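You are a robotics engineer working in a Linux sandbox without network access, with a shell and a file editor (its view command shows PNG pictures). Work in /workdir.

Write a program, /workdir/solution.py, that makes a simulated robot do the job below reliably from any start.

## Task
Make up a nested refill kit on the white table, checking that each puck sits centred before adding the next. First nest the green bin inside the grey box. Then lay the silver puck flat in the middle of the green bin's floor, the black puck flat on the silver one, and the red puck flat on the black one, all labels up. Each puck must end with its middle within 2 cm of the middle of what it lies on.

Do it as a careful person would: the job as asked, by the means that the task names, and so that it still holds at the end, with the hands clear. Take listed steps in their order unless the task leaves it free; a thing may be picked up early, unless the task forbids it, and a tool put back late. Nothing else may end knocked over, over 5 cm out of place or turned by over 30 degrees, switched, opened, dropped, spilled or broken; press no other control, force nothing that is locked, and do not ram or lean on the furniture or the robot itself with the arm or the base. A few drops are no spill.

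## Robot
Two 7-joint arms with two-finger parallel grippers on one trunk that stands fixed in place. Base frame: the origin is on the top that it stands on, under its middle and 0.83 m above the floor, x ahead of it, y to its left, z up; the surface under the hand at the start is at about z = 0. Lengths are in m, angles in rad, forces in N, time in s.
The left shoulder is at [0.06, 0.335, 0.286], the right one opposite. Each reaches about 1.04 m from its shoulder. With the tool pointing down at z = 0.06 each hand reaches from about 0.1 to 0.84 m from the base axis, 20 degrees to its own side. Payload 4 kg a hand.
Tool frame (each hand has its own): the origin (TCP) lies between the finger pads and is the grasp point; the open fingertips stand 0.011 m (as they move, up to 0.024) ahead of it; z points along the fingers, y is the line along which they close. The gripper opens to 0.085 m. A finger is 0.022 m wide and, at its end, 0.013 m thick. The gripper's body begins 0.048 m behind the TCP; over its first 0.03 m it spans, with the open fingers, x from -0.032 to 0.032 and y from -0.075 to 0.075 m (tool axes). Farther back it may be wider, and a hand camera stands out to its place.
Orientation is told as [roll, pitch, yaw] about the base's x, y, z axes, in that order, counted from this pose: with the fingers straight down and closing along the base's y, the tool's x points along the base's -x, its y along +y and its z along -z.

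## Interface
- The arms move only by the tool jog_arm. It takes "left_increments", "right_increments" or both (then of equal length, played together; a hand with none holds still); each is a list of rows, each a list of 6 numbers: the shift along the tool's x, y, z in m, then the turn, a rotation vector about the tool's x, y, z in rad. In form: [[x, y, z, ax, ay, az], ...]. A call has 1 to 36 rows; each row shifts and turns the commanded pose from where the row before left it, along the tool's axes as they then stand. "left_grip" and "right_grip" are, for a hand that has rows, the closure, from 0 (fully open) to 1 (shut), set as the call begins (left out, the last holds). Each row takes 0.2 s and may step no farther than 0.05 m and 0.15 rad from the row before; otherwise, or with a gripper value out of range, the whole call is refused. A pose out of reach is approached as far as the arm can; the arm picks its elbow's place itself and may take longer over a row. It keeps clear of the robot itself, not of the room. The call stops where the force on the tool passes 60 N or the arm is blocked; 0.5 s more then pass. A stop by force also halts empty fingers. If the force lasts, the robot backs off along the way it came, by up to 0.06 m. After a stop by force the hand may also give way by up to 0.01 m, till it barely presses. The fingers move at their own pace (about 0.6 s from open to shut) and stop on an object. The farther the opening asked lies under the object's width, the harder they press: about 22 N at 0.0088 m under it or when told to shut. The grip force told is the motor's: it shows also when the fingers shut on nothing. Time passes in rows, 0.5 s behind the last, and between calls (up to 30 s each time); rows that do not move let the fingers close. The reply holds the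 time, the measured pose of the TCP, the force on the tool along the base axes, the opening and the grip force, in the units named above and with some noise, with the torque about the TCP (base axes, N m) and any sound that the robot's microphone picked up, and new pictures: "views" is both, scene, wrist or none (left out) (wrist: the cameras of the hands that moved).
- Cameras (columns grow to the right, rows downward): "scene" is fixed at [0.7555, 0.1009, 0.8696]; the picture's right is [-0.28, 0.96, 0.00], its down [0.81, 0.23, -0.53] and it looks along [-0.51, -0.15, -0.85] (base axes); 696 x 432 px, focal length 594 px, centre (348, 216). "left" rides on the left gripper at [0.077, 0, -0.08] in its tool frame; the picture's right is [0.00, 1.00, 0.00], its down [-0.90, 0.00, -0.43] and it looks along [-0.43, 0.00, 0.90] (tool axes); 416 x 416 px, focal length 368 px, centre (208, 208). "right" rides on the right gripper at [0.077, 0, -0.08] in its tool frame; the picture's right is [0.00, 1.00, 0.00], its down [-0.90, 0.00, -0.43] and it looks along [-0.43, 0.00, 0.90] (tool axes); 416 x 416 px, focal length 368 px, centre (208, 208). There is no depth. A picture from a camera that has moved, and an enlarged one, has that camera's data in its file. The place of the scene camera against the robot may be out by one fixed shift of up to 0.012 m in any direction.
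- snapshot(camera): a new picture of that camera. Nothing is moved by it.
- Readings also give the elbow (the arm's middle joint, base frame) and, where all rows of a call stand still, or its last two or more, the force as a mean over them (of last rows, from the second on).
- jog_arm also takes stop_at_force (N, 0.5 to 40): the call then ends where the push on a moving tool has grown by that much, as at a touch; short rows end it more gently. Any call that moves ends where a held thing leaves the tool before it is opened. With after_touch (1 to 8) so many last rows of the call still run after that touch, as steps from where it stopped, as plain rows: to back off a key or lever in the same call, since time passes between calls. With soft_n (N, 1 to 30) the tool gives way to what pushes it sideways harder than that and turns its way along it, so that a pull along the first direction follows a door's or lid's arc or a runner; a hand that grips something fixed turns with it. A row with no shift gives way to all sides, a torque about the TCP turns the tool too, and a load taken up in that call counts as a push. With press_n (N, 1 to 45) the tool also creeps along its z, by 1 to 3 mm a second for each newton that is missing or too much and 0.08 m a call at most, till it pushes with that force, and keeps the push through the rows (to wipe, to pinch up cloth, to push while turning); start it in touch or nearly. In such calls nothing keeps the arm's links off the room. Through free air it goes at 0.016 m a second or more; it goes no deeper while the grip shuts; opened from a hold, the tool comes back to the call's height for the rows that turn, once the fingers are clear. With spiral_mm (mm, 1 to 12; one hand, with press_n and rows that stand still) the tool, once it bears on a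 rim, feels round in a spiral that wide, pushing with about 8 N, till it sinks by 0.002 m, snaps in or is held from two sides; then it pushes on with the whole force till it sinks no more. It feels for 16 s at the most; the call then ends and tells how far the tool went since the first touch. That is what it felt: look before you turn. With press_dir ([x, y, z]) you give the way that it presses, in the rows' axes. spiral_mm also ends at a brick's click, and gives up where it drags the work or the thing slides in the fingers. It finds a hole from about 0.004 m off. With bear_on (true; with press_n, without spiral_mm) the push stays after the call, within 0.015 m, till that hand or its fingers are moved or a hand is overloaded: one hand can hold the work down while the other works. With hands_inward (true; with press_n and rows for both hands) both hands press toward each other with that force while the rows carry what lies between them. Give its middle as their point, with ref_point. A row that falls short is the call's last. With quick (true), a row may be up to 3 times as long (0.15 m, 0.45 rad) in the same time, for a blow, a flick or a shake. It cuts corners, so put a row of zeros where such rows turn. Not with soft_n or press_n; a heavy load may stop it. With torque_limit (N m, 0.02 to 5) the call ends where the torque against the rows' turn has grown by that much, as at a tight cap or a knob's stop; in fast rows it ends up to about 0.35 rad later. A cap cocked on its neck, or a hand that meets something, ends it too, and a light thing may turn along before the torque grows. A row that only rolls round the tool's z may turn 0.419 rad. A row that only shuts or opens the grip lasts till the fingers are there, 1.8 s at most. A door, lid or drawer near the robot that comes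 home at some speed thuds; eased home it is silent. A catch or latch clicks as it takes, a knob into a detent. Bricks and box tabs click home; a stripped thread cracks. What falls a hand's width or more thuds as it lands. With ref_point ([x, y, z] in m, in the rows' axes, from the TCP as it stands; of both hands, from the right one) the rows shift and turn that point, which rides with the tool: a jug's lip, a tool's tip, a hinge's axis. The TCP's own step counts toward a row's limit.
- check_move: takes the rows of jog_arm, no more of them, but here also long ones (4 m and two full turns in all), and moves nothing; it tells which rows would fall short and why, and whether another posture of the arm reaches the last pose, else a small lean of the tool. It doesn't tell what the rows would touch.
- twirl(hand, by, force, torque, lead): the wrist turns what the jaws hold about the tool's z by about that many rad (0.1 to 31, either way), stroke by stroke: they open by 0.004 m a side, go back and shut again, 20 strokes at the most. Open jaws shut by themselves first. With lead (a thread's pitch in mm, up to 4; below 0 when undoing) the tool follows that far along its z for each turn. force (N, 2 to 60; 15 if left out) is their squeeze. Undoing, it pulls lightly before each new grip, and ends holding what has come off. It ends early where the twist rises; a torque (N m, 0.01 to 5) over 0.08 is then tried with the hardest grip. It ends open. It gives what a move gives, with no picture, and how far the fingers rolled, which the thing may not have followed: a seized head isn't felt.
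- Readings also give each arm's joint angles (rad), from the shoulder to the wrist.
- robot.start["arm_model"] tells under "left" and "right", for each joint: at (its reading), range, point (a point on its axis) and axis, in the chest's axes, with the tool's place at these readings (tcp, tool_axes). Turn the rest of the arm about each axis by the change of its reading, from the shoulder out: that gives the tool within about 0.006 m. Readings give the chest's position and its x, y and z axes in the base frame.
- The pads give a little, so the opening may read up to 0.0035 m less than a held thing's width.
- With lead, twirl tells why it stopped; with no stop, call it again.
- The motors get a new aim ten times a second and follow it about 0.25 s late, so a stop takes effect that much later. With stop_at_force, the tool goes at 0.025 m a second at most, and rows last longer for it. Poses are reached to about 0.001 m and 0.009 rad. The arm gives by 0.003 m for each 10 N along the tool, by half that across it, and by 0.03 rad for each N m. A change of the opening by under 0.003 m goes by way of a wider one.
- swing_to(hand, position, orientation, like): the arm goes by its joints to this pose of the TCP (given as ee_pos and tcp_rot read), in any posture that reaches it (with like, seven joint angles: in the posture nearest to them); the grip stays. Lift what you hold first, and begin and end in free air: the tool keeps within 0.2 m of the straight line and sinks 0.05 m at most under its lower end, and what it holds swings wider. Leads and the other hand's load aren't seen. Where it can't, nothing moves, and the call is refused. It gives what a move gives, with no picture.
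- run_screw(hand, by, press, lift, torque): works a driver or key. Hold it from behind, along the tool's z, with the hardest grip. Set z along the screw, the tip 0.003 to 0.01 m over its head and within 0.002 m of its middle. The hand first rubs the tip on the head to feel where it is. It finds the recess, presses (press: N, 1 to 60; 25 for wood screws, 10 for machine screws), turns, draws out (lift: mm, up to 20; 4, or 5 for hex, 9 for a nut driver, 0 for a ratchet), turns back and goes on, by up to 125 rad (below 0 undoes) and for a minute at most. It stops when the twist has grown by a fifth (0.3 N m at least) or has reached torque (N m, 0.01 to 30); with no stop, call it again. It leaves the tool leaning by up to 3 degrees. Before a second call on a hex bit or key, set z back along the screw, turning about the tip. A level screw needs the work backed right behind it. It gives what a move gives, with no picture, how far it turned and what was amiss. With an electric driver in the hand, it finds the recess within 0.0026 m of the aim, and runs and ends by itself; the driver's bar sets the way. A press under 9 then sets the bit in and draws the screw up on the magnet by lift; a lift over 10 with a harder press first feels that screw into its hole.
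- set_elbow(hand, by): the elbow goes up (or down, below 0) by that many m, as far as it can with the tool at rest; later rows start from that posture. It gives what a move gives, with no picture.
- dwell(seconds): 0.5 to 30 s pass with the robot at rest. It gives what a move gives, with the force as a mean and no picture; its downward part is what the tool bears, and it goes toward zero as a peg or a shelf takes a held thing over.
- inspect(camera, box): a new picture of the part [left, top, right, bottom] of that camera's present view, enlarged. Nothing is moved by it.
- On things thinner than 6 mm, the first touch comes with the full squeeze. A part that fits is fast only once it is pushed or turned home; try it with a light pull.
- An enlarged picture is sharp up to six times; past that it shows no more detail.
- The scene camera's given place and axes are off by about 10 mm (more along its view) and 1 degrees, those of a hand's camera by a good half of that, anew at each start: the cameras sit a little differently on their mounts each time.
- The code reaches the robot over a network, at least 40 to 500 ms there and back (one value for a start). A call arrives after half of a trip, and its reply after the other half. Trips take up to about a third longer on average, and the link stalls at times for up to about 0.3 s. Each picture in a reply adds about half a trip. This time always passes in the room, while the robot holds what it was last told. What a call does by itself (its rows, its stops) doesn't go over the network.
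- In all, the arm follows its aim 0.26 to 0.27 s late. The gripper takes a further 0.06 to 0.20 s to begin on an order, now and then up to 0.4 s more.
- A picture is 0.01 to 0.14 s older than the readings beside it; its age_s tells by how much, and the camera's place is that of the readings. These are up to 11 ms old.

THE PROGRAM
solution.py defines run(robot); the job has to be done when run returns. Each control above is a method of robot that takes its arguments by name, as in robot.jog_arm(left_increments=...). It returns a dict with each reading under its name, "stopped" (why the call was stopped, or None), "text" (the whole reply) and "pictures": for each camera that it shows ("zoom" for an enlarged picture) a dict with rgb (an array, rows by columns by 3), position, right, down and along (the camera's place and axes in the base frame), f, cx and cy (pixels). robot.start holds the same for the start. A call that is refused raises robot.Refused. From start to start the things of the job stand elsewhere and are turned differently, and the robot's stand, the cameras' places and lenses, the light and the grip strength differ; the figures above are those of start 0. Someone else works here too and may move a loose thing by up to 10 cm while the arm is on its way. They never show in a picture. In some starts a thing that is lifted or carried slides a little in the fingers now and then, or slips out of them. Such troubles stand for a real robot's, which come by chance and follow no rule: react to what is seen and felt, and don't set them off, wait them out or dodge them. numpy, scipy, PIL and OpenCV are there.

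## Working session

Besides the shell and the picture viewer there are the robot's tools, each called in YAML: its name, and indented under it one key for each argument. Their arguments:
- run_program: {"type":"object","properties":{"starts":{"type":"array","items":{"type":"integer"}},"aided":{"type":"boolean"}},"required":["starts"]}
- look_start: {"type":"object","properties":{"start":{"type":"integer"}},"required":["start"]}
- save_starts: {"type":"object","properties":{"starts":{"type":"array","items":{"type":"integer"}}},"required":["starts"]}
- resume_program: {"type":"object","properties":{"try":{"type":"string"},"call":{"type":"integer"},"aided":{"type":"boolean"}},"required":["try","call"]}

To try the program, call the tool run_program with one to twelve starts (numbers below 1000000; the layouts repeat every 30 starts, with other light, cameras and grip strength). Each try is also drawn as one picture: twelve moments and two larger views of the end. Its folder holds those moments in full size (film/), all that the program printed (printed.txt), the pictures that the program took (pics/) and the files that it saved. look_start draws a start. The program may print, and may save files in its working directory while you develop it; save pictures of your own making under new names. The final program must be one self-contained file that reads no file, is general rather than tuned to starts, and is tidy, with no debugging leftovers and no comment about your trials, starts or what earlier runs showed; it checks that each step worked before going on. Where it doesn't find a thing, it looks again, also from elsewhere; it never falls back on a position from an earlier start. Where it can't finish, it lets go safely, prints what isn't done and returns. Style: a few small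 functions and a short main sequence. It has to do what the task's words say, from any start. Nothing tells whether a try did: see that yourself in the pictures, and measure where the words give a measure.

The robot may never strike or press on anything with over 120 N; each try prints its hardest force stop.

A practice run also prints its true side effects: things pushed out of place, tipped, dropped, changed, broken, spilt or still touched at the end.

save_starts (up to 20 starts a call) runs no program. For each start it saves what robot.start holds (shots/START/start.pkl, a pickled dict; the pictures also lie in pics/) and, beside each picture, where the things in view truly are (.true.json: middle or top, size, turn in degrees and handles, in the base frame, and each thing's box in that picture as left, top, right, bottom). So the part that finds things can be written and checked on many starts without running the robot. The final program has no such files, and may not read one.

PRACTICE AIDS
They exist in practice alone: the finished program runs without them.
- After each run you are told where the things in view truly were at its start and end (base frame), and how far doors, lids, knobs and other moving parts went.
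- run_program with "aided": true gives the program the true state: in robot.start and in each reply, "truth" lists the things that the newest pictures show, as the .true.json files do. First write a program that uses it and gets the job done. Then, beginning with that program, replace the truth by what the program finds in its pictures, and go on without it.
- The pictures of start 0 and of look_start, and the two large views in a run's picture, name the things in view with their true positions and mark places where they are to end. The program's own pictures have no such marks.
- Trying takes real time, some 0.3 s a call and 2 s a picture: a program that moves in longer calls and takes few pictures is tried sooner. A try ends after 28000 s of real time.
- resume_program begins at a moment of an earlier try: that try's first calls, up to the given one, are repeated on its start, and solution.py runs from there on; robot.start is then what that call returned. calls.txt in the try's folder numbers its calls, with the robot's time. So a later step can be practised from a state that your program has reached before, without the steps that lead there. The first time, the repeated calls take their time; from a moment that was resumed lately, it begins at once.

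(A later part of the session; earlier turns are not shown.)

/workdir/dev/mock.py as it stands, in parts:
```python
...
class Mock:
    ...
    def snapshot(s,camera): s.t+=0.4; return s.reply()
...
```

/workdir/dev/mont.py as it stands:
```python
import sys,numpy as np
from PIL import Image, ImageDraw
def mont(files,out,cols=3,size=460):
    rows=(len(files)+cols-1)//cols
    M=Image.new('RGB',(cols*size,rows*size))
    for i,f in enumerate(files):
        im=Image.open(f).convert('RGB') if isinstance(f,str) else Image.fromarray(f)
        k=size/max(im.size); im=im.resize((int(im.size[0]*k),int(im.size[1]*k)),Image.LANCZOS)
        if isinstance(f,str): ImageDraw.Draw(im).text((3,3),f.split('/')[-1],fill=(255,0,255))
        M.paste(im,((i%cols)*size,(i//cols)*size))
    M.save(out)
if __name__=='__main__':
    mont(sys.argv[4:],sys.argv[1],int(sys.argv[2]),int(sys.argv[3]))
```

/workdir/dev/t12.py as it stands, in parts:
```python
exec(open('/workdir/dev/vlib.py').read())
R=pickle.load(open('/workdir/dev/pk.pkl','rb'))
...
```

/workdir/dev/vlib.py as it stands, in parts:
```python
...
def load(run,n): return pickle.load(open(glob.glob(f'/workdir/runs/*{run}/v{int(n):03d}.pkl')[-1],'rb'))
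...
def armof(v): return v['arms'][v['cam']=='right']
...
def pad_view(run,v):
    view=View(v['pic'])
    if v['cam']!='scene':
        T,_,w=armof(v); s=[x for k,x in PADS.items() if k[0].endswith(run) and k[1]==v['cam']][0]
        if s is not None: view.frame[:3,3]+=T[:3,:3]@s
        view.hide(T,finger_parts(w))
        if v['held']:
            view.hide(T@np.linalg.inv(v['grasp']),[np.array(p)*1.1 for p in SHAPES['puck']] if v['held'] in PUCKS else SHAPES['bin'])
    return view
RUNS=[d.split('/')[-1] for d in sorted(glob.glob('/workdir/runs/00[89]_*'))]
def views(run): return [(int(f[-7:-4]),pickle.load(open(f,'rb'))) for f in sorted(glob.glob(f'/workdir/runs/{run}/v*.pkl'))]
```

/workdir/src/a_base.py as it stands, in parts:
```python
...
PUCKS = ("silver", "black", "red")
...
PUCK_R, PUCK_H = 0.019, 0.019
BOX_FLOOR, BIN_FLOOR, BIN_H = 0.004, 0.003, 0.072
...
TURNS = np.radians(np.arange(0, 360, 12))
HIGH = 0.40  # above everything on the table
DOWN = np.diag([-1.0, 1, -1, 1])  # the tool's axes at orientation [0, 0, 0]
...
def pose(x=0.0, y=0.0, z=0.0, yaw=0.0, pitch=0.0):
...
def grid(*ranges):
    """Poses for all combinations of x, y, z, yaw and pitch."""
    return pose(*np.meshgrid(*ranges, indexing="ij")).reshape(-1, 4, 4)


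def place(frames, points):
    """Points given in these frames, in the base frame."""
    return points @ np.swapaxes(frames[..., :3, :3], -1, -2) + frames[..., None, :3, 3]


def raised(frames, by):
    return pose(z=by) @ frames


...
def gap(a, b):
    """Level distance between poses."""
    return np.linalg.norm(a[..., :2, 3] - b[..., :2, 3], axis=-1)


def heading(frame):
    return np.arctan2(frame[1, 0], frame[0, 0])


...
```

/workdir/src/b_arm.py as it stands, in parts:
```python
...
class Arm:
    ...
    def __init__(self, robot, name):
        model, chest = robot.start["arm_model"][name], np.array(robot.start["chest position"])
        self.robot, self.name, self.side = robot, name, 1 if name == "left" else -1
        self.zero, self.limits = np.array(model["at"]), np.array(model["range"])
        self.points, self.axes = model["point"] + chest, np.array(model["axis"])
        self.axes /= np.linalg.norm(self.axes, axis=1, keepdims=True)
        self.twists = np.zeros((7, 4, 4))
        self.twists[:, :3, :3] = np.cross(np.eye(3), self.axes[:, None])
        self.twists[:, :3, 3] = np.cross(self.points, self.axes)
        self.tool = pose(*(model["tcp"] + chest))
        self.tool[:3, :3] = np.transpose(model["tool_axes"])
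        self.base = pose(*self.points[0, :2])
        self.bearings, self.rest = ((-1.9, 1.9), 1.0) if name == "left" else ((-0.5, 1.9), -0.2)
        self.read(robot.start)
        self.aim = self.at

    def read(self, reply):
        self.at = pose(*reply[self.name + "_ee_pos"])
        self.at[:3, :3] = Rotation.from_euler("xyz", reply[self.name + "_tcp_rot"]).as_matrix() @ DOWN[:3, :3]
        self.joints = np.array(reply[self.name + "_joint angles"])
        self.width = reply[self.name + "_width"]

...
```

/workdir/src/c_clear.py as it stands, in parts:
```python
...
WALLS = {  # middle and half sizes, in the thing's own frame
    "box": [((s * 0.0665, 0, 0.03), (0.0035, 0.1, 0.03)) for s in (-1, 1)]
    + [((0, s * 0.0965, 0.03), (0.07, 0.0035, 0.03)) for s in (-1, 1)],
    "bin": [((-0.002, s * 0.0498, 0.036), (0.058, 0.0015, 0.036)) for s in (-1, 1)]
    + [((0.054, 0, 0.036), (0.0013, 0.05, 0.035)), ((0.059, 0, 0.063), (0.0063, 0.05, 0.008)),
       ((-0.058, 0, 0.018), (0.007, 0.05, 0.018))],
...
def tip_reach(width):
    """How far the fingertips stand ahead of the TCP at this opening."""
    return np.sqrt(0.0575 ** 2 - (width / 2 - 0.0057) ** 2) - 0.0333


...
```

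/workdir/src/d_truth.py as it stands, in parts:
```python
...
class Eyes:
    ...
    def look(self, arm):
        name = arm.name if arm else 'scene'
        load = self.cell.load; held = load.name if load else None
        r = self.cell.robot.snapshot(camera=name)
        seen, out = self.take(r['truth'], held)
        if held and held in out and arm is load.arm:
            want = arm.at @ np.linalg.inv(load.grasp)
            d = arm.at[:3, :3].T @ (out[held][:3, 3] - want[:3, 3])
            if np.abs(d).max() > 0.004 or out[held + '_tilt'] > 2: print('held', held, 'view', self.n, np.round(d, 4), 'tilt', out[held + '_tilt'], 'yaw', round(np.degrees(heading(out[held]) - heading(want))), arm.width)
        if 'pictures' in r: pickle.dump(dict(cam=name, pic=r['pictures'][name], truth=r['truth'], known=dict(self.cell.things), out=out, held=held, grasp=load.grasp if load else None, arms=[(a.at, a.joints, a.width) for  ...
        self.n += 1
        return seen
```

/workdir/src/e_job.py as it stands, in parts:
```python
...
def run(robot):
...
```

View /workdir/dev/m.png

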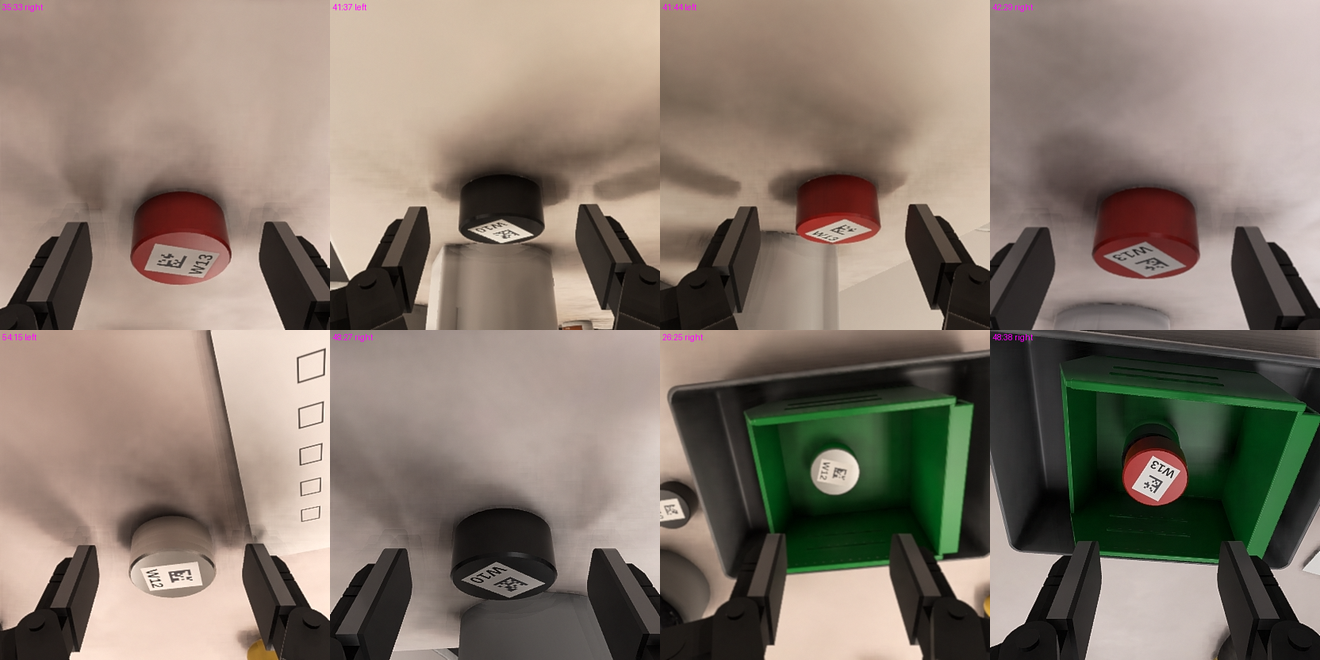

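```bash
cd /workdir; cp -r src src_aided; cat > src/d_see.py <<'E'


# ---------------------------------------------------------------- shapes

def block(xs, ys, zs):
    return np.array(list(product(xs, ys, zs)))


def ring(radius, z, count=20):
    angles = 2 * np.pi * np.arange(count) / count
    return np.c_[radius * np.cos(angles), radius * np.sin(angles), np.full(count, z)]


def rounded(x, y, z):
    return np.r_[block((-x, x), (0.005 - y, y - 0.005), [z]), block((0.005 - x, x - 0.005), (-y, y), [z])]


def bin_parts():
    """The corners of the bin's body, its two side walls and its back lip."""
    side = ((-0.052, 0), (0.0554, 0), (0.0554, BIN_H), (-0.065, 0.036), (-0.051, BIN_H))
    spans = ((side[:4], (-0.051, 0.051)), (side, (0.048, 0.051)), (side, (-0.048, -0.051)))
    parts = [np.array([(x, y, z) for x, z in profile for y in ys]) for profile, ys in spans]
    return parts + [block((0.055, 0.065), (-0.047, 0.047), (0.057, 0.0705))]


def finger_parts(width):
    """Convex parts that cover the fingers with some margin."""
    tip, half = tip_reach(width), width / 2
    sizes = ((0.0125, half - 0.0015, half + 0.009, -0.001, 0.04), (0.01, half, half + 0.016, 0.008, 0.04),
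             (0.014, half, half + 0.04, 0.038, 0.06), (0.02, 0, half + 0.01, 0.055, 0.06))
    return [block((-x, x), (s * inner, s * outer), (tip - front, tip - back))
            for s in (-1, 1) for x, inner, outer, front, back in sizes]


Edges = namedtuple("Edges", "points tangents faces lengths")


def edges_of(corners, spacing=0.02):
    """Short pieces of a convex part's edges, each with the two faces that meet in it."""
    hull, pieces = ConvexHull(corners), []
    for face, corner in product(range(len(hull.simplices)), range(3)):
        faces = hull.equations[[face, hull.neighbors[face, corner]], :3]
        if face < hull.neighbors[face, corner] and faces[0] @ faces[1] < 0.999:
            a, b = hull.points[np.delete(hull.simplices[face], corner)]
            length, tangent = np.linalg.norm(b - a), np.cross(*faces)
            count = int(length / spacing) + 1
            pieces += [(a + (b - a) * (i + 0.5) / count, tangent / np.linalg.norm(tangent), faces, length / count)
                       for i in range(count)]
    return Edges(*(np.array(column, np.float32) for column in zip(*pieces)))


def pad_edges(width):
    """The edges of the finger pads near their tips."""
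    tip = tip_reach(width) - 0.0015
    pads = [block((-0.011, 0.011), (s * width / 2, s * (width / 2 + 0.0075)), (tip - 0.037, tip)) for s in (-1, 1)]
    edges = Edges(*map(np.concatenate, zip(*(edges_of(pad, 0.005) for pad in pads))))
    return Edges(*(column[edges.points[:, 2] > tip - 0.02] for column in edges))


BIN_PARTS, BINDER_PARTS = bin_parts(), [block((-0.1425, 0.1425), (-0.039, 0.039), (0, 0.318))]
PUCK_CORNERS = np.r_[ring(PUCK_R, PUCK_H / 2), ring(PUCK_R, -PUCK_H / 2)]
PUCK_EDGES, BOX_EDGES = edges_of(PUCK_CORNERS), edges_of(np.r_[rounded(0.065, 0.0955, 0), rounded(0.07, 0.1, 0.06)])
FACE = np.array([point for point in block(*[np.linspace(-0.015, 0.015, 13)] * 2, [PUCK_H / 2]) if np.hypot(*point[:2]) < 0.0165])


# ---------------------------------------------------------------- pictures

def table_points(spacing):
    return np.stack(np.meshgrid(np.arange(-0.1, 0.76, spacing), np.arange(-0.75, 1.1, spacing), 0), -1)[:, :, 0]


class View:
    """A picture, white-balanced, and its camera."""

    def __init__(self, picture):
        rgb = cv2.GaussianBlur(picture["rgb"].astype(np.float32), (0, 0), 0.7)
        pale = rgb[rgb.min(2) > np.maximum(0.7 * rgb.max(2), 90)]
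        white = np.median(pale, 0) if len(pale) > 5000 else np.ones(3, np.float32)
        self.rgb = rgb * white.mean() / white
        self.colour, self.shade = np.log(self.rgb + 25), np.log(self.rgb.mean(2) + 25)
        self.table_shade = np.percentile(self.shade, 80)
        self.frame = pose(*picture["position"])
        self.frame[:3, :3] = np.transpose([picture[axis] for axis in ("right", "down", "along")])
        self.focus, self.centre = np.float32(picture["f"]), np.float32([picture["cx"], picture["cy"]]) - 0.5
        self.hidden = np.zeros(self.shade.shape, bool)

    def pixels(self, frames, points):
        seen = place(np.float32(np.linalg.inv(self.frame) @ frames), np.float32(points))
        return self.centre + self.focus * seen[..., :2] / np.maximum(seen[..., 2:], 0.005)

    def sample(self, image, frames, points, border=cv2.BORDER_CONSTANT):
        """The image's values at these points of each frame; NaN outside of the picture."""
        return cv2.remap(np.float32(image), self.pixels(frames, points), None, cv2.INTER_LINEAR, None, border, (np.nan,) * 4)

    def silhouettes(self, frames, parts, margin=0):
        """For each frame, a mask of the pixels that these convex parts cover."""
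        for corners in zip(*(np.int32(16 * (self.pixels(frames, part) + margin)) for part in parts)):
            mask = np.zeros(np.add(self.shade.shape, 2 * margin), np.uint8)
            for part in corners:
                cv2.fillConvexPoly(mask, cv2.convexHull(part), 1, shift=4)
            yield mask

    def mask(self, frame, parts, margin=0):
        return next(self.silhouettes(frame[None], parts, margin)) > 0

    def tint(self, channel, least):
        """From 0 to 1, how clearly each pixel is red, green or blue."""
        own, rest = self.rgb[..., channel], np.delete(self.rgb, channel, 2).max(2)
        return np.clip(((own - rest) / (own + 20) - least) / 0.1, 0, 1)

    def cluttered(self):
        """The pixels that show something else than the bare table."""
        sharp = cv2.morphologyEx(self.colour, cv2.MORPH_GRADIENT, np.ones((3, 3))).max(2) > 0.15
        return sharp | (np.ptp(self.colour, axis=2) > 0.3) | (self.shade < max(self.table_shade - 0.6, 4.6))

    def places(self, z, spacing, wanted):
        """Poses at this height over the table that show where the mask is set."""
        points = table_points(spacing)
        return pose(*points[self.sample(wanted, pose(z=z)[None], points) > 0][:, :2].T, z)


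# ---------------------------------------------------------------- fitting

def slides(size):
    return grid((0, -size, size), (0, -size, size), 0, 0, 0)


def shifts(size):
    return grid(*[(0, -size, size)] * 3, 0, 0)


def level_moves(size):
    return np.concatenate([slides(size), pose(yaw=[-14 * size, 14 * size])])


def climb(score, frames, size, moves, finest=0.0003):
    """Improve each of the poses by ever smaller moves. Gives the poses, the best first, and their scores."""
    frames, values = frames.copy(), np.zeros(len(frames))
    while size > finest:
        moving = np.arange(len(frames))
        for _ in range(8):
            if len(moving):
                tried = frames[moving, None] @ moves(size)
                scores = score(tried.reshape(-1, 4, 4), size).reshape(len(moving), -1)
                frames[moving], values[moving] = tried[np.arange(len(moving)), scores.argmax(1)], scores.max(1)
                moving = moving[scores.argmax(1) > 0]
        size /= 2
    return frames[np.argsort(-values)], -np.sort(-values)


def in_parts(function, frames):
    """The function's values for any number of poses."""
    return np.concatenate([np.zeros(0), *(function(frames[first:first + 1000]) for first in range(0, len(frames), 1000))])


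def peaks(function, frames, count, apart):
    """The poses with the highest values above 0 that do not lie close together."""
    chosen, values = [], np.nan_to_num(in_parts(function, frames))
    while len(chosen) < count and values.max(initial=0) > 0:
        chosen.append(frames[values.argmax()])
        values = np.where(unlike(frames, chosen[-1]) < apart, 0, values)
    return np.reshape(chosen, (-1, 4, 4))


def darker(inner, outer):
    return 1.3 * np.tanh(np.maximum(outer - inner, 0) / 0.3) - 0.3


def different(inner, outer):
    return 1.5 * np.tanh(np.abs(outer - inner).max(-1) / 0.1) - 0.5


def match(view, image, edges, rule, frames, reach):
    """For each pose of a part: the length of its outline that the image bears out, that is in view, and in all."""
    rays = edges.points - np.float32(np.linalg.inv(frames) @ view.frame[:, 3])[:, None, :3]
    front = [np.sum(rays * edges.faces[:, face], -1) < 0 for face in (0, 1)]
    side = np.float32(front[1]) - front[0]
    if rule is different:  # sharp edges count also where they are not part of the outline
        side += front[0] & front[1] & (np.sum(edges.faces[:, 0] * edges.faces[:, 1], 1) < 0.5)
    across = np.cross(edges.tangents, rays)
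    span, depth = np.linalg.norm(across, axis=-1), np.linalg.norm(rays, axis=-1)
    outward = across * (side * np.maximum(reach, 1.2 * depth / view.focus) / (span + 1e-9))[..., None]
    agreement = rule(view.sample(image, frames, edges.points - outward), view.sample(image, frames, edges.points + outward))
    lengths = np.abs(side) * edges.lengths * span / depth
    return np.nansum(lengths * agreement, 1), np.sum(lengths * np.isfinite(agreement), 1), lengths.sum(1)


def edge_share(view, edges, frames, reach):
    """The share of a part's edges that show as a change of colour."""
    found, _, whole = match(view, view.colour, edges, different, frames, reach)
    return found / whole


def camera_shift(sightings):
    """How far a hand's camera sits off its told place, along the tool's axes, by where its pictures show the pads."""
    def score(frames, reach=0.0015):
        return np.mean([edge_share(view, pads, tool @ frames, reach) for view, tool, pads in sightings], 0)

    seeds = peaks(score, grid(*[np.linspace(-0.021, 0.021, 15)] * 3, 0, 0), 20, 0.001)
    frames, values = climb(score, seeds, 0.0016, shifts)
    return -frames[0, :3, 3] if values.max(initial=0) > 0.6 else np.zeros(3)
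E
cat > src/d_find.py <<'E'


# ---------------------------------------------------------------- finding things

Sighting = namedtuple("Sighting", "frame merit")  # from a merit of 1 on it is believed without knowing where the thing was


def strayed(frames, known):
    """A slight preference for the known pose, to settle what a part view leaves open."""
    return 0 if known is None else np.minimum(unlike(frames, known), 0.05)


def fit_silhouette(view, parts, colour, hidden, z, known):
    """The pose in which the parts cover most of this colour and little else, how well they do, and their share in view."""
    colour = colour * ~hidden
    weights, mass = np.float32(2 * colour - ~hidden), cv2.blur(colour, (41, 41))
    spots = view.places(z + parts[0][:, 2].max() / 2, 0.01, mass > 0.2)
    spots = peaks(lambda frames: view.sample(mass, frames, np.zeros((1, 3)))[:, 0], spots, 2, 0.12)
    if not len(spots):
        return None, 0, 0
    seeds = np.concatenate([grid(*spot[:2, 3], z, np.radians(np.arange(0, 360, 30)), 0) for spot in spots])
    if known is not None:
        seeds = np.concatenate([seeds, [pose(*known[:2, 3], z, heading(known))]])

    def score(frames, _):
        sums = [cv2.mean(weights, mask)[0] * cv2.countNonZero(mask) for mask in view.silhouettes(frames, parts)]
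        return np.array(sums) / colour.sum() - 0.2 * strayed(frames, known)

    best = climb(score, climb(score, seeds, 0.016, level_moves, 0.005)[0][:4], 0.004, level_moves)[0][0]
    mask, (blobs, _) = view.mask(best, parts) & ~hidden, ndimage.label(ndimage.binary_fill_holes(colour > 0.5) & ~hidden)
    blob = np.isin(blobs, blobs[mask]) & (blobs > 0)
    return best, np.sum(mask & blob) / (np.sum(mask | blob) + 1), mask.sum() / (view.mask(best, parts, 400).sum() + 1)


def inside(frame, box, margin=0.0):
    return np.all(np.abs((np.linalg.inv(box) @ frame)[..., :2, 3]) < np.add((0.07, 0.1), margin), -1)


def find_bin(view, things):
    green, hidden, known, box = view.tint(1, 0.08), view.hidden, things.get("bin"), things.get("box", pose(9))
    nested = known is not None and inside(known, box)
    if nested:
        eye = (np.linalg.inv(box) @ view.frame)[:2, 3]
        near_walls = [middle + block(*[(-1, 1)] * 3) * half for middle, half in WALLS["box"] if (eye - middle[:2]) @ middle[:2] > 0]
        hidden = hidden | (view.mask(box, near_walls) & (green < 0.5)) if near_walls else hidden
    frame, purity, share = fit_silhouette(view, BIN_PARTS, green, hidden, BOX_FLOOR * nested, known)
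    if frame is not None:
        frame[2, 3] = BOX_FLOOR * inside(frame, box)
    return Sighting(frame, 20 * (purity - 0.8) * share)


def find_binder(view, things):
    blue = cv2.morphologyEx(np.uint8((view.tint(2, 0.02) > 0.5) & ~view.hidden), cv2.MORPH_OPEN, np.ones((5, 5)))
    blobs, hull = ndimage.label(cv2.dilate(blue, np.ones((31, 31))))[0] * blue, np.zeros(blue.shape, np.float32)
    if blobs.any():
        largest = np.uint8(blobs == np.bincount(blobs[blobs > 0]).argmax())
        cv2.fillConvexPoly(hull, cv2.convexHull(cv2.findNonZero(largest)), 1)
    frame, purity, share = fit_silhouette(view, BINDER_PARTS, hull, view.hidden, 0, None)
    return Sighting(frame, 400 * (purity - 0.85) * share)


def find_box(view, things):
    covered = cv2.dilate(np.uint8(view.hidden | (view.tint(1, 0.08) + view.tint(2, 0.1) > 0.5)), np.ones((5, 5)))
    image, known = np.where(covered, np.nan, np.minimum(view.shade, view.table_shade - 0.1)), things.get("box")
    spots = raised(view.places(0.03, 0.015, ~view.hidden), -0.03)
    if known is not None:
        spots = np.concatenate([spots, known @ grid(*[np.linspace(-0.105, 0.105, 15)] * 2, 0, 0, 0)])

    def score(frames, reach=0.01):
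        return match(view, image, BOX_EDGES, darker, frames, max(reach, 0.002))[0] - strayed(frames, known) + 1

    seeds = (spots[:, None] @ pose(yaw=np.radians(np.arange(-90, 90, 15)))).reshape(-1, 4, 4)
    frames, _ = climb(score, peaks(score, seeds, 30, 0.001), 0.008, level_moves)
    if not len(frames):
        return Sighting(None, 0)
    (found,), (visible,), _ = match(view, image, BOX_EDGES, darker, frames[:1], 0.01)
    return Sighting(frames[0], (found - 0.5 * visible) / 0.07)


def flattened(patches):
    """Samples of a puck's face, relative to their mean and without their slope."""
    plane = np.float32(np.linalg.qr(FACE)[0])
    return (patches - patches @ plane @ plane.T) / (patches.mean(-1, keepdims=True) + 10)


def label_patterns():
    """The labelled face (paper with a code square over a line of text), turned all ways, on dark to bright bodies."""
    x, y, _ = np.moveaxis(place(pose(yaw=TURNS), FACE), -1, 0)

    def patch(middle, wide, high):
        return special.ndtr((wide - np.abs(x)) / 0.0014) * special.ndtr((high - np.abs(y - middle)) / 0.0014)

    paper, ink = patch(0, 0.0092, 0.0123), 0.38 * patch(0.0037, 0.0046, 0.0047) + 0.3 * patch(-0.0077, 0.0072, 0.0025)
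    looks = [(1, body) for body in (0.1, 0.3, 0.5, 0.7, 0.85, 1, 1.2)] + [(0.55, body) for body in (0.9, 1, 1.1)]
    return np.float32(flattened(200 * np.concatenate([paper - dark * ink + body * (1 - paper) for dark, body in looks])))


LABELS = label_patterns()


def label_likeness(patches):
    flat = flattened(patches)
    likeness = 2 * flat @ LABELS.T / (np.sum(flat ** 2, 1)[:, None] + np.sum(LABELS ** 2, 1))
    return likeness.max(1) * np.minimum(patches.max(1) / 150, 1)


def puck_places(view, things, height, spacing, wanted):
    """Where the middle of a puck may be: so high over the table, or in the bin on up to two other pucks."""
    table, span = view.places(height, spacing, wanted), np.arange(-0.04, 0.041, spacing)
    if "box" in things:
        table[:, 2, 3] += BOX_FLOOR * inside(table, things["box"])
    if "bin" not in things:
        return [table]
    return [table[gap(table, things["bin"]) > 0.055]] + [
        things["bin"] @ grid(span, span, BIN_FLOOR + height + level * PUCK_H, 0, 0) for level in range(3)]


def labelled_pucks(view, things):
    """Sightings of pucks that lie label up, each with its colour."""
    scale = view.focus / max(view.frame[2, 3] - 0.02, 0.1)
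    image = cv2.GaussianBlur(view.rgb.min(2), (0, 0), np.sqrt(max((0.0014 * scale) ** 2 - 1, 0.01)))
    busy = (cv2.morphologyEx(image, cv2.MORPH_GRADIENT, np.ones((int(0.016 * scale),) * 2)) > 12) & ~view.hidden

    def label(frames):
        return label_likeness(view.sample(image, frames, FACE, cv2.BORDER_REPLICATE))

    def score(frames, reach):
        return label(frames) + 0.4 * edge_share(view, PUCK_EDGES, frames, max(reach, 0.0007))

    seeds = [peaks(label, places, count, 0.012) for places, count in zip(puck_places(view, things, PUCK_H / 2, 0.0025, busy), (20, 3, 3, 3))]
    seeds += [things[name][None] for name in PUCKS if name in things and things[name][2, 2] > 0.9]
    for frame, value in zip(*climb(score, np.concatenate(seeds), 0.0012, slides, 0.0002)):
        body = np.median(view.sample(view.rgb, frame[None], ring(0.016, PUCK_H / 2), cv2.BORDER_REPLICATE)[0], 0)
        paper = view.sample(image, frame[None], FACE, cv2.BORDER_REPLICATE).max()
        yield colour_name(body, paper), Sighting(frame, (value - 0.75) / 0.3)


def colour_name(body, white):
    red, green, blue = body
    return "red" if red > 1.25 * max(green, blue) + 8 else "black" if body.mean() < 0.45 * white else "silver"


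def find_pucks(view, things):
    """The best sighting of each puck; no two of them at the same place of the picture."""
    found, taken = {}, np.zeros_like(view.hidden)
    for name, sighting in labelled_pucks(view, things):
        mask = view.mask(sighting.frame, [ring(PUCK_R, PUCK_H / 2)])
        if name not in found and np.sum(mask & ~taken) > 0.6 * mask.sum():
            found[name], taken = sighting, taken | mask
    return found


FINDERS = {"box": find_box, "bin": find_bin, "binder": find_binder}


class Eyes:
    """The cameras, and a map of where the table is not bare."""

    def __init__(self, robot):
        self.robot, self.clutter = robot, np.ones(table_points(MAP_STEP).shape[:2])
        self.pad_views, self.shifts = {"left": [], "right": []}, {}

    def scene_view(self):
        return View(self.robot.snapshot(camera="scene")["pictures"]["scene"])

    def hand_view(self, arm, load):
        picture = self.robot.snapshot(camera=arm.name)["pictures"][arm.name]
        if len(self.pad_views[arm.name]) < 4 and not load:
            self.pad_views[arm.name].append((View(picture), arm.at, pad_edges(arm.width)))
            self.shifts[arm.name] = camera_shift(self.pad_views[arm.name])
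        view = View(picture)
        view.frame[:3, 3] += arm.at[:3, :3] @ self.shifts[arm.name]
        view.hidden = view.mask(arm.at, finger_parts(arm.width))
        if load:
            view.hidden |= view.mask(arm.at @ np.linalg.inv(load.grasp), BIN_PARTS if load.name == "bin" else [1.15 * PUCK_CORNERS])
        elif arm.at[2, 3] > 0.14:
            seen = view.sample(np.where(view.hidden, np.nan, view.cluttered()), pose(z=0.01)[None], table_points(MAP_STEP))
            self.clutter = np.where(np.isnan(seen), self.clutter, seen)
        return view

    def clutter_near(self, points, reach):
        """From 0 to 1, how much of the table around these points is not bare."""
        cells = np.moveaxis((points - table_points(MAP_STEP)[0, 0])[..., 1::-1] / MAP_STEP, -1, 0)
        return ndimage.map_coordinates(ndimage.gaussian_filter(self.clutter, reach / MAP_STEP), cells, order=1, cval=1)
E
python - <<'E'
s=open('/workdir/src/a_base.py').read()
s=s.replace('''def heading(frame):''','''def unlike(a, b):
    """A distance between poses that counts their turn too."""
    return np.linalg.norm(a[..., :3, 3] - b[..., :3, 3], axis=-1) + 0.04 * np.linalg.norm(a[..., :3, :3] - b[..., :3, :3], axis=(-1, -2))


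def heading(frame):''')
s=s.replace("HIGH = 0.40","MAP_STEP = 0.005\nHIGH = 0.40")
open('/workdir/src/a_base.py','w').write(s)
E
python - <<'E'
import re
s=open('/workdir/dev/vlib.py').read()
s=s.replace("view.hide(T,finger_parts(w))","view.hidden=view.mask(T,finger_parts(w))")
s=s.replace("view.hide(T@np.linalg.inv(v['grasp']),[np.array(p)*1.1 for p in SHAPES['puck']] if v['held'] in PUCKS else SHAPES['bin'])","view.hidden|=view.mask(T@np.linalg.inv(v['grasp']),[1.15*PUCK_CORNERS] if v['held'] in PUCKS else BIN_PARTS)")
open('/workdir/dev/vlib.py','w').write(s)
E
cat > dev/t11.py <<'E'
exec(open('/workdir/dev/vlib.py').read())
from multiprocessing import Pool
def job(run):
    L=[]
    for n,v in views(run):
        if v['held']=='bin' or (v['held'] and armof(v)[0][2,3]<0.148): continue
        view=pad_view(run,v); t=time.time(); th={**v['known'],**v['out']}
        th={k:(pose(0.003,-0.002)@v['known'].get(k,f) if k in PUCKS else f) for k,f in th.items() if '_' not in k}
        if n<6: th={}
        F=find_pucks(view,th); t=time.time()-t
        tr={k:v['out'][k] for k in PUCKS if k in v['out'] and k!=v['held']}
        tr={k:f for k,f in tr.items() if not any(gap(f,g)<0.02 and g[2,3]>f[2,3]+0.01 for g in tr.values())}
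        z=armof(v)[0][2,3] if v['cam']!='scene' else 0.9
        for k in PUCKS:
            vis=0
            if k in tr and v['out'][k+'_tilt']<10:
                m=match(view,np.where(view.hidden[...,None],np.nan,view.colour),PUCK_EDGES,different,tr[k][None],0.001); vis=m[1][0]/m[2][0]
            s=F.get(k); e=(s.frame-v['out'][k])[:3,3]*1000 if s and k in v['out'] else np.full(3,999.)
            ok=abs(e[2])<12 and np.hypot(*e[:2])<(45 if z>0.8 else 25 if z>0.4 else 12)
            ratio=0
            if ok:
                body=np.median(view.sample(view.rgb,s.frame[None],ring(0.016,PUCK_H/2),cv2.BORDER_REPLICATE)[0],0); paper=view.sample(cv2.GaussianBlur(view.rgb.min(2),(0,0),0.0014*view.focus/view.frame[2,3]),s.frame[None],FACE,cv2.BORDER_REPLICATE).max(); ratio=(body.mean()/paper,body[0]/body[1:].max())
            L.append(dict(tag=f"{run[9:]}:{n} z{z:.2f} {v['held'] or ''}",k=k,vis=vis,ok=ok,e=np.round(e),merit=s.merit if s else -9,t=t,ratio=ratio,z=z,near=gap(armof(v)[0],tr[k]) if k in tr else 9,pos=np.round(s.frame[:3,3],3) if s else 0))
    return L
if __name__=='__main__':
    with Pool(2) as p: R=sum(p.map(job,RUNS),[])
    print(len(R)//3,np.mean([r['t'] for r in R]),np.max([r['t'] for r in R]))
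    for r in R:
        if r['vis']>0.85 and not r['ok'] and r['z']<0.8: print('FN',r['tag'],r['k'],r['e'],round(r['merit'],2),round(r['near'],2))
    print('scene',[(r['tag'].split()[0],r['k'],round(float(r['merit']),1) if r['ok'] else None) for r in R if r['z']>0.8 and r['vis']>0.85 and r['tag'].split()[0].endswith(':5')])
    print('TP',' | '.join(f"{r['tag']} {r['k']} {r['merit']:.2f}" for r in sorted([r for r in R if r['ok'] and r['vis']>0.85 and r['z']<0.8],key=lambda r:r['merit'])[:16]))
    for r in sorted([r for r in R if not r['ok']],key=lambda r:-r['merit'])[:14]: print('FP',r['tag'],r['k'],round(r['merit'],2),r['e'],r['pos'])
    for k in PUCKS:
        A=np.array([r['ratio'] for r in R if r['ok'] and r['k']==k and r['merit']>0.5]); print(k,np.round(np.sort(A[:,0])[[0,1,2,-3,-2,-1]],2),np.round(np.sort(A[:,1])[[0,1,2,-3,-2,-1]],2))
E
export OMP_NUM_THREADS=1 OPENBLAS_NUM_THREADS=1; time python dev/t11.py
```

```text
397 0.41349724438088364 2.475297689437866
FN 1:15 z0.03  silver [46.  3.  0.] -0.06 0.0
FN 26:25 z0.15  silver [ 2.  5. 19.] 0.46 0.0
FN 26:28 z0.03  black [-21. -30.   0.] 0.1 0.0
FN 33:26 z0.03  black [999. 999. 999.] -9 0.0
FN 35:12 z0.21  silver [ 138. -214.    0.] 0.63 0.11
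FN 38:22 z0.03  black [999. 999. 999.] -9 0.0
FN 41:25 z0.10  silver [-79. -65.   0.] 0.52 0.0
FN 41:36 z0.10  red [999. 999. 999.] -9 0.23
FN 41:38 z0.15 black silver [162. -66.  -7.] 0.67 0.01
FN 47:29 z0.15  black [  2. -72. -22.] -0.05 0.01
FN 48:31 z0.15  black [ 200. -249.  -26.] 0.67 0.01
FN 54:26 z0.15  red [-6. 30.  0.] 0.7 0.33
scene [('0:5', 'silver', None), ('0:5', 'black', None), ('0:5', 'red', 2.0), ('1:5', 'silver', 1.4), ('1:5', 'black', 2.0), ('1:5', 'red', 2.1), ('26:5', 'silver', 1.7), ('26:5', 'black', 1.9), ('26:5', 'red', 2.1), ('32:5', 'silver', None), ('32:5', 'black', None), ('32:5', 'red', 1.6), ('33:5', 'silver', None), ('33:5', 'black', None), ('33:5', 'red', 1.6), ('35:5', 'silver', 1.1), ('35:5', 'red', 1.7), ('37:5', 'silver', None), ('37:5', 'black', 1.6), ('37:5', 'red', 1.8), ('38:5', 'silver', None), ('38:5', 'black', None), ('38:5', 'red', 1.6), ('41:5', 'silver', 1.5), ('41:5', 'black', None), ('41:5', 'red', None), ('42:5', 'silver', None), ('42:5', 'black', None), ('42:5', 'red', 1.4), ('47:5', 'silver', None), ('47:5', 'black', 2.0), ('47:5', 'red', 2.0), ('48:5', 'black', None), ('48:5', 'red', None), ('54:5', 'silver', None), ('54:5', 'black', 2.0), ('54:5', 'red', 2.0)]
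TP 37:19 z0.03  silver 0.87 | 48:2 z0.43  silver 0.87 | 48:27 z0.03  black 0.99 | 0:18 z0.02  silver 1.03 | 54:15 z0.03  silver 1.03 | 37:16 z0.15  silver 1.05 | 48:20 z0.03  silver 1.08 | 37:14 z0.10  silver 1.09 | 0:17 z0.10  silver 1.12 | 48:19 z0.09  silver 1.13 | 26:19 z0.15  silver 1.13 | 47:17 z0.09  silver 1.15 | 54:13 z0.15  silver 1.16 | 37:18 z0.10  silver 1.18 | 48:18 z0.15  silver 1.19 | 42:29 z0.03  red 1.19
FP 48:31 z0.15  silver 1.96 [-4.  3. 19.] [0.312 0.089 0.035]
FP 47:29 z0.15  silver 1.96 [-1.  0. 19.] [ 0.246 -0.107  0.036]
FP 0:5 z0.90  silver 1.96 [-424.  -34.    0.] [ 0.119 -0.148  0.01 ]
FP 32:5 z0.90  silver 1.94 [-284.   91.    0.] [0.159 0.023 0.01 ]
FP 54:34 z0.90  red 1.92 [ 12.   4. -38.] [0.206 0.48  0.016]
FP 48:5 z0.90  silver 1.91 [999. 999. 999.] [ 0.113 -0.011  0.01 ]
FP 38:22 z0.03  silver 1.91 [-123. -195.   -7.] [ 0.094 -0.173  0.01 ]
FP 48:39 z0.90  red 1.82 [ 23. -26. -19.] [0.34  0.062 0.035]
FP 32:42 z0.90  red 1.8 [ 43. -31. -41.] [ 0.275 -0.14   0.014]
FP 41:25 z0.10  black 1.74 [ 464. -128.    0.] [0.491 0.317 0.01 ]
FP 41:38 z0.15 black black 1.69 [  -4.    1. -114.] [0.218 0.522 0.016]
FP 33:26 z0.03  silver 1.64 [-134. -166.   -7.] [ 0.121 -0.043  0.01 ]
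FP 38:5 z0.90  silver 1.56 [-81.  74.   0.] [ 0.128 -0.165  0.01 ]
FP 41:49 z0.90  silver 1.49 [ 4.  8. 38.] [0.226 0.529 0.055]
silver [0.44 0.45 0.46 1.1  1.11 1.11] [0.82 0.83 0.84 1.03 1.04 1.04]
black [0.11 0.12 0.12 0.43 0.44 0.45] [0.89 0.9  0.9  1.09 1.12 1.13]
red [0.36 0.37 0.37 0.72 0.73 0.75] [1.4  1.42 1.44 4.07 4.13 4.49]
real	1m40.635s
user	3m4.919s
sys	0m3.944s
```

```bash
cd /workdir; export OMP_NUM_THREADS=1 OPENBLAS_NUM_THREADS=1; cat > dev/t15.py <<'E'
exec(open('/workdir/dev/vlib.py').read())
from multiprocessing import Pool
def job(run):
    L=[]
    for n,v in views(run):
        view=pad_view(run,v); z=armof(v)[0][2,3] if v['cam']!='scene' else 0.9
        tr={k:v['out'][k] for k in PUCKS if k in v['out'] and k!=v['held']}
        tr={k:f for k,f in tr.items() if not any(gap(f,g)<0.02 and g[2,3]>f[2,3]+0.01 for g in tr.values())}
        scale = view.focus / max(view.frame[2, 3] - 0.02, 0.1)
        image = cv2.GaussianBlur(view.rgb.min(2), (0, 0), np.sqrt(max((0.0014 * scale) ** 2 - 1, 0.01)))
        for k,f in tr.items():
            if k=='red' or (z>0.8 and n>5): continue
            m=match(view,np.where(view.hidden[...,None],np.nan,view.colour),PUCK_EDGES,different,f[None],0.001)
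            if m[1][0]/m[2][0]<0.9: continue
            sc=lambda F,r=0.002: label_likeness(view.sample(image,F,FACE,cv2.BORDER_REPLICATE))+0.4*edge_share(view,PUCK_EDGES,F,max(r,0.0007))
            sp=np.arange(-12,13)*(0.002 if z>0.4 else 0.0005)
            F,val=climb(sc,peaks(sc,f@grid(sp,sp,0,0,0),3,0.004),0.0012,slides); F=F[:1]
            if val[0]<1: continue
            paper=view.sample(image,F,FACE,cv2.BORDER_REPLICATE).max()
            top=view.sample(view.rgb.mean(2),F,ring(0.016,PUCK_H/2),cv2.BORDER_REPLICATE)[0]
            R=ring(PUCK_R,0); eye=(np.linalg.inv(F[0])@view.frame[:,3])[:3]; facing=R@eye/PUCK_R/np.linalg.norm(eye)
            side=view.sample(view.rgb.mean(2),F,R[np.argsort(-facing)[:5]],cv2.BORDER_REPLICATE)[0]
            L.append((k,f[2,3]>0.012,np.median(top)/paper,np.median(side)/paper,np.percentile(top,20)/paper,f"{run[9:]}:{n} z{z:.2f} f{facing.max():.2f}"))
    return L
with Pool(2) as p: R=sum(p.map(job,RUNS),[])
for k,sg in (('silver',1),('black',-1)):
  for inbin in (False,True):
    A=[r for r in R if r[0]==k and r[1]==inbin]; print(k,'in bin' if inbin else 'table',len(A))
    for c in (2,3): print('   ',' | '.join(f'{r[2]:.2f} {r[3]:.2f} {r[4]:.2f} {r[5]}' for r in sorted(A,key=lambda r:sg*r[c])[:6]))
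E
python dev/t15.py
```

```text
silver table 86
    0.43 0.80 0.41 1:15 z0.03 f0.65 | 0.45 0.59 0.41 41:29 z0.10 f0.32 | 0.45 0.56 0.41 41:25 z0.10 f0.32 | 0.45 0.73 0.35 41:30 z0.03 f0.48 | 0.46 0.59 0.44 41:24 z0.15 f0.25 | 0.46 0.59 0.44 41:28 z0.15 f0.25
    1.08 0.36 1.08 33:17 z0.15 f0.35 | 0.92 0.36 0.81 54:13 z0.15 f0.48 | 1.08 0.37 1.08 33:18 z0.09 f0.44 | 0.65 0.37 0.58 48:20 z0.03 f0.63 | 0.85 0.39 0.74 48:13 z0.15 f0.31 | 1.03 0.39 0.92 47:14 z0.10 f0.41
silver in bin 31
    0.40 0.18 0.33 41:38 z0.15 f0.59 | 0.45 0.29 0.41 1:24 z0.12 f0.48 | 0.46 0.32 0.42 33:28 z0.12 f0.54 | 0.47 0.33 0.41 33:27 z0.15 f0.49 | 0.47 0.16 0.45 1:23 z0.15 f0.43 | 0.47 0.25 0.39 42:24 z0.12 f0.47
    0.88 0.09 0.81 38:24 z0.12 f0.45 | 0.81 0.10 0.76 38:23 z0.15 f0.39 | 1.05 0.11 0.94 33:23 z0.15 f0.36 | 0.56 0.11 0.52 38:19 z0.15 f0.27 | 0.99 0.11 0.92 48:24 z0.15 f0.33 | 0.86 0.11 0.76 26:25 z0.15 f0.34
black table 63
    0.68 0.10 0.56 41:5 z0.90 f0.77 | 0.59 0.52 0.44 26:28 z0.03 f0.71 | 0.58 0.16 0.43 33:26 z0.03 f0.82 | 0.52 0.16 0.47 38:22 z0.03 f0.73 | 0.51 0.10 0.46 48:5 z0.90 f0.62 | 0.50 0.13 0.47 32:5 z0.90 f0.68
    0.59 0.52 0.44 26:28 z0.03 f0.71 | 0.27 0.45 0.25 54:2 z0.43 f0.13 | 0.18 0.42 0.18 0:0 z0.43 f0.17 | 0.16 0.42 0.16 38:0 z0.43 f0.15 | 0.33 0.38 0.29 37:24 z0.15 f0.23 | 0.31 0.36 0.23 37:25 z0.10 f0.28
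black in bin 35
    0.49 0.07 0.37 47:29 z0.15 f0.27 | 0.45 0.07 0.42 48:31 z0.15 f0.55 | 0.38 0.10 0.30 48:35 z0.15 f0.42 | 0.37 0.09 0.30 48:36 z0.15 f0.44 | 0.36 0.09 0.30 26:32 z0.15 f0.43 | 0.35 0.09 0.28 38:31 z0.14 f0.59
    0.19 0.36 0.13 41:46 z0.14 f0.65 | 0.18 0.25 0.12 41:41 z0.15 f0.64 | 0.18 0.23 0.13 41:45 z0.15 f0.64 | 0.21 0.17 0.20 37:30 z0.15 f0.25 | 0.17 0.15 0.14 32:34 z0.15 f0.33 | 0.17 0.14 0.16 33:35 z0.14 f0.44
```

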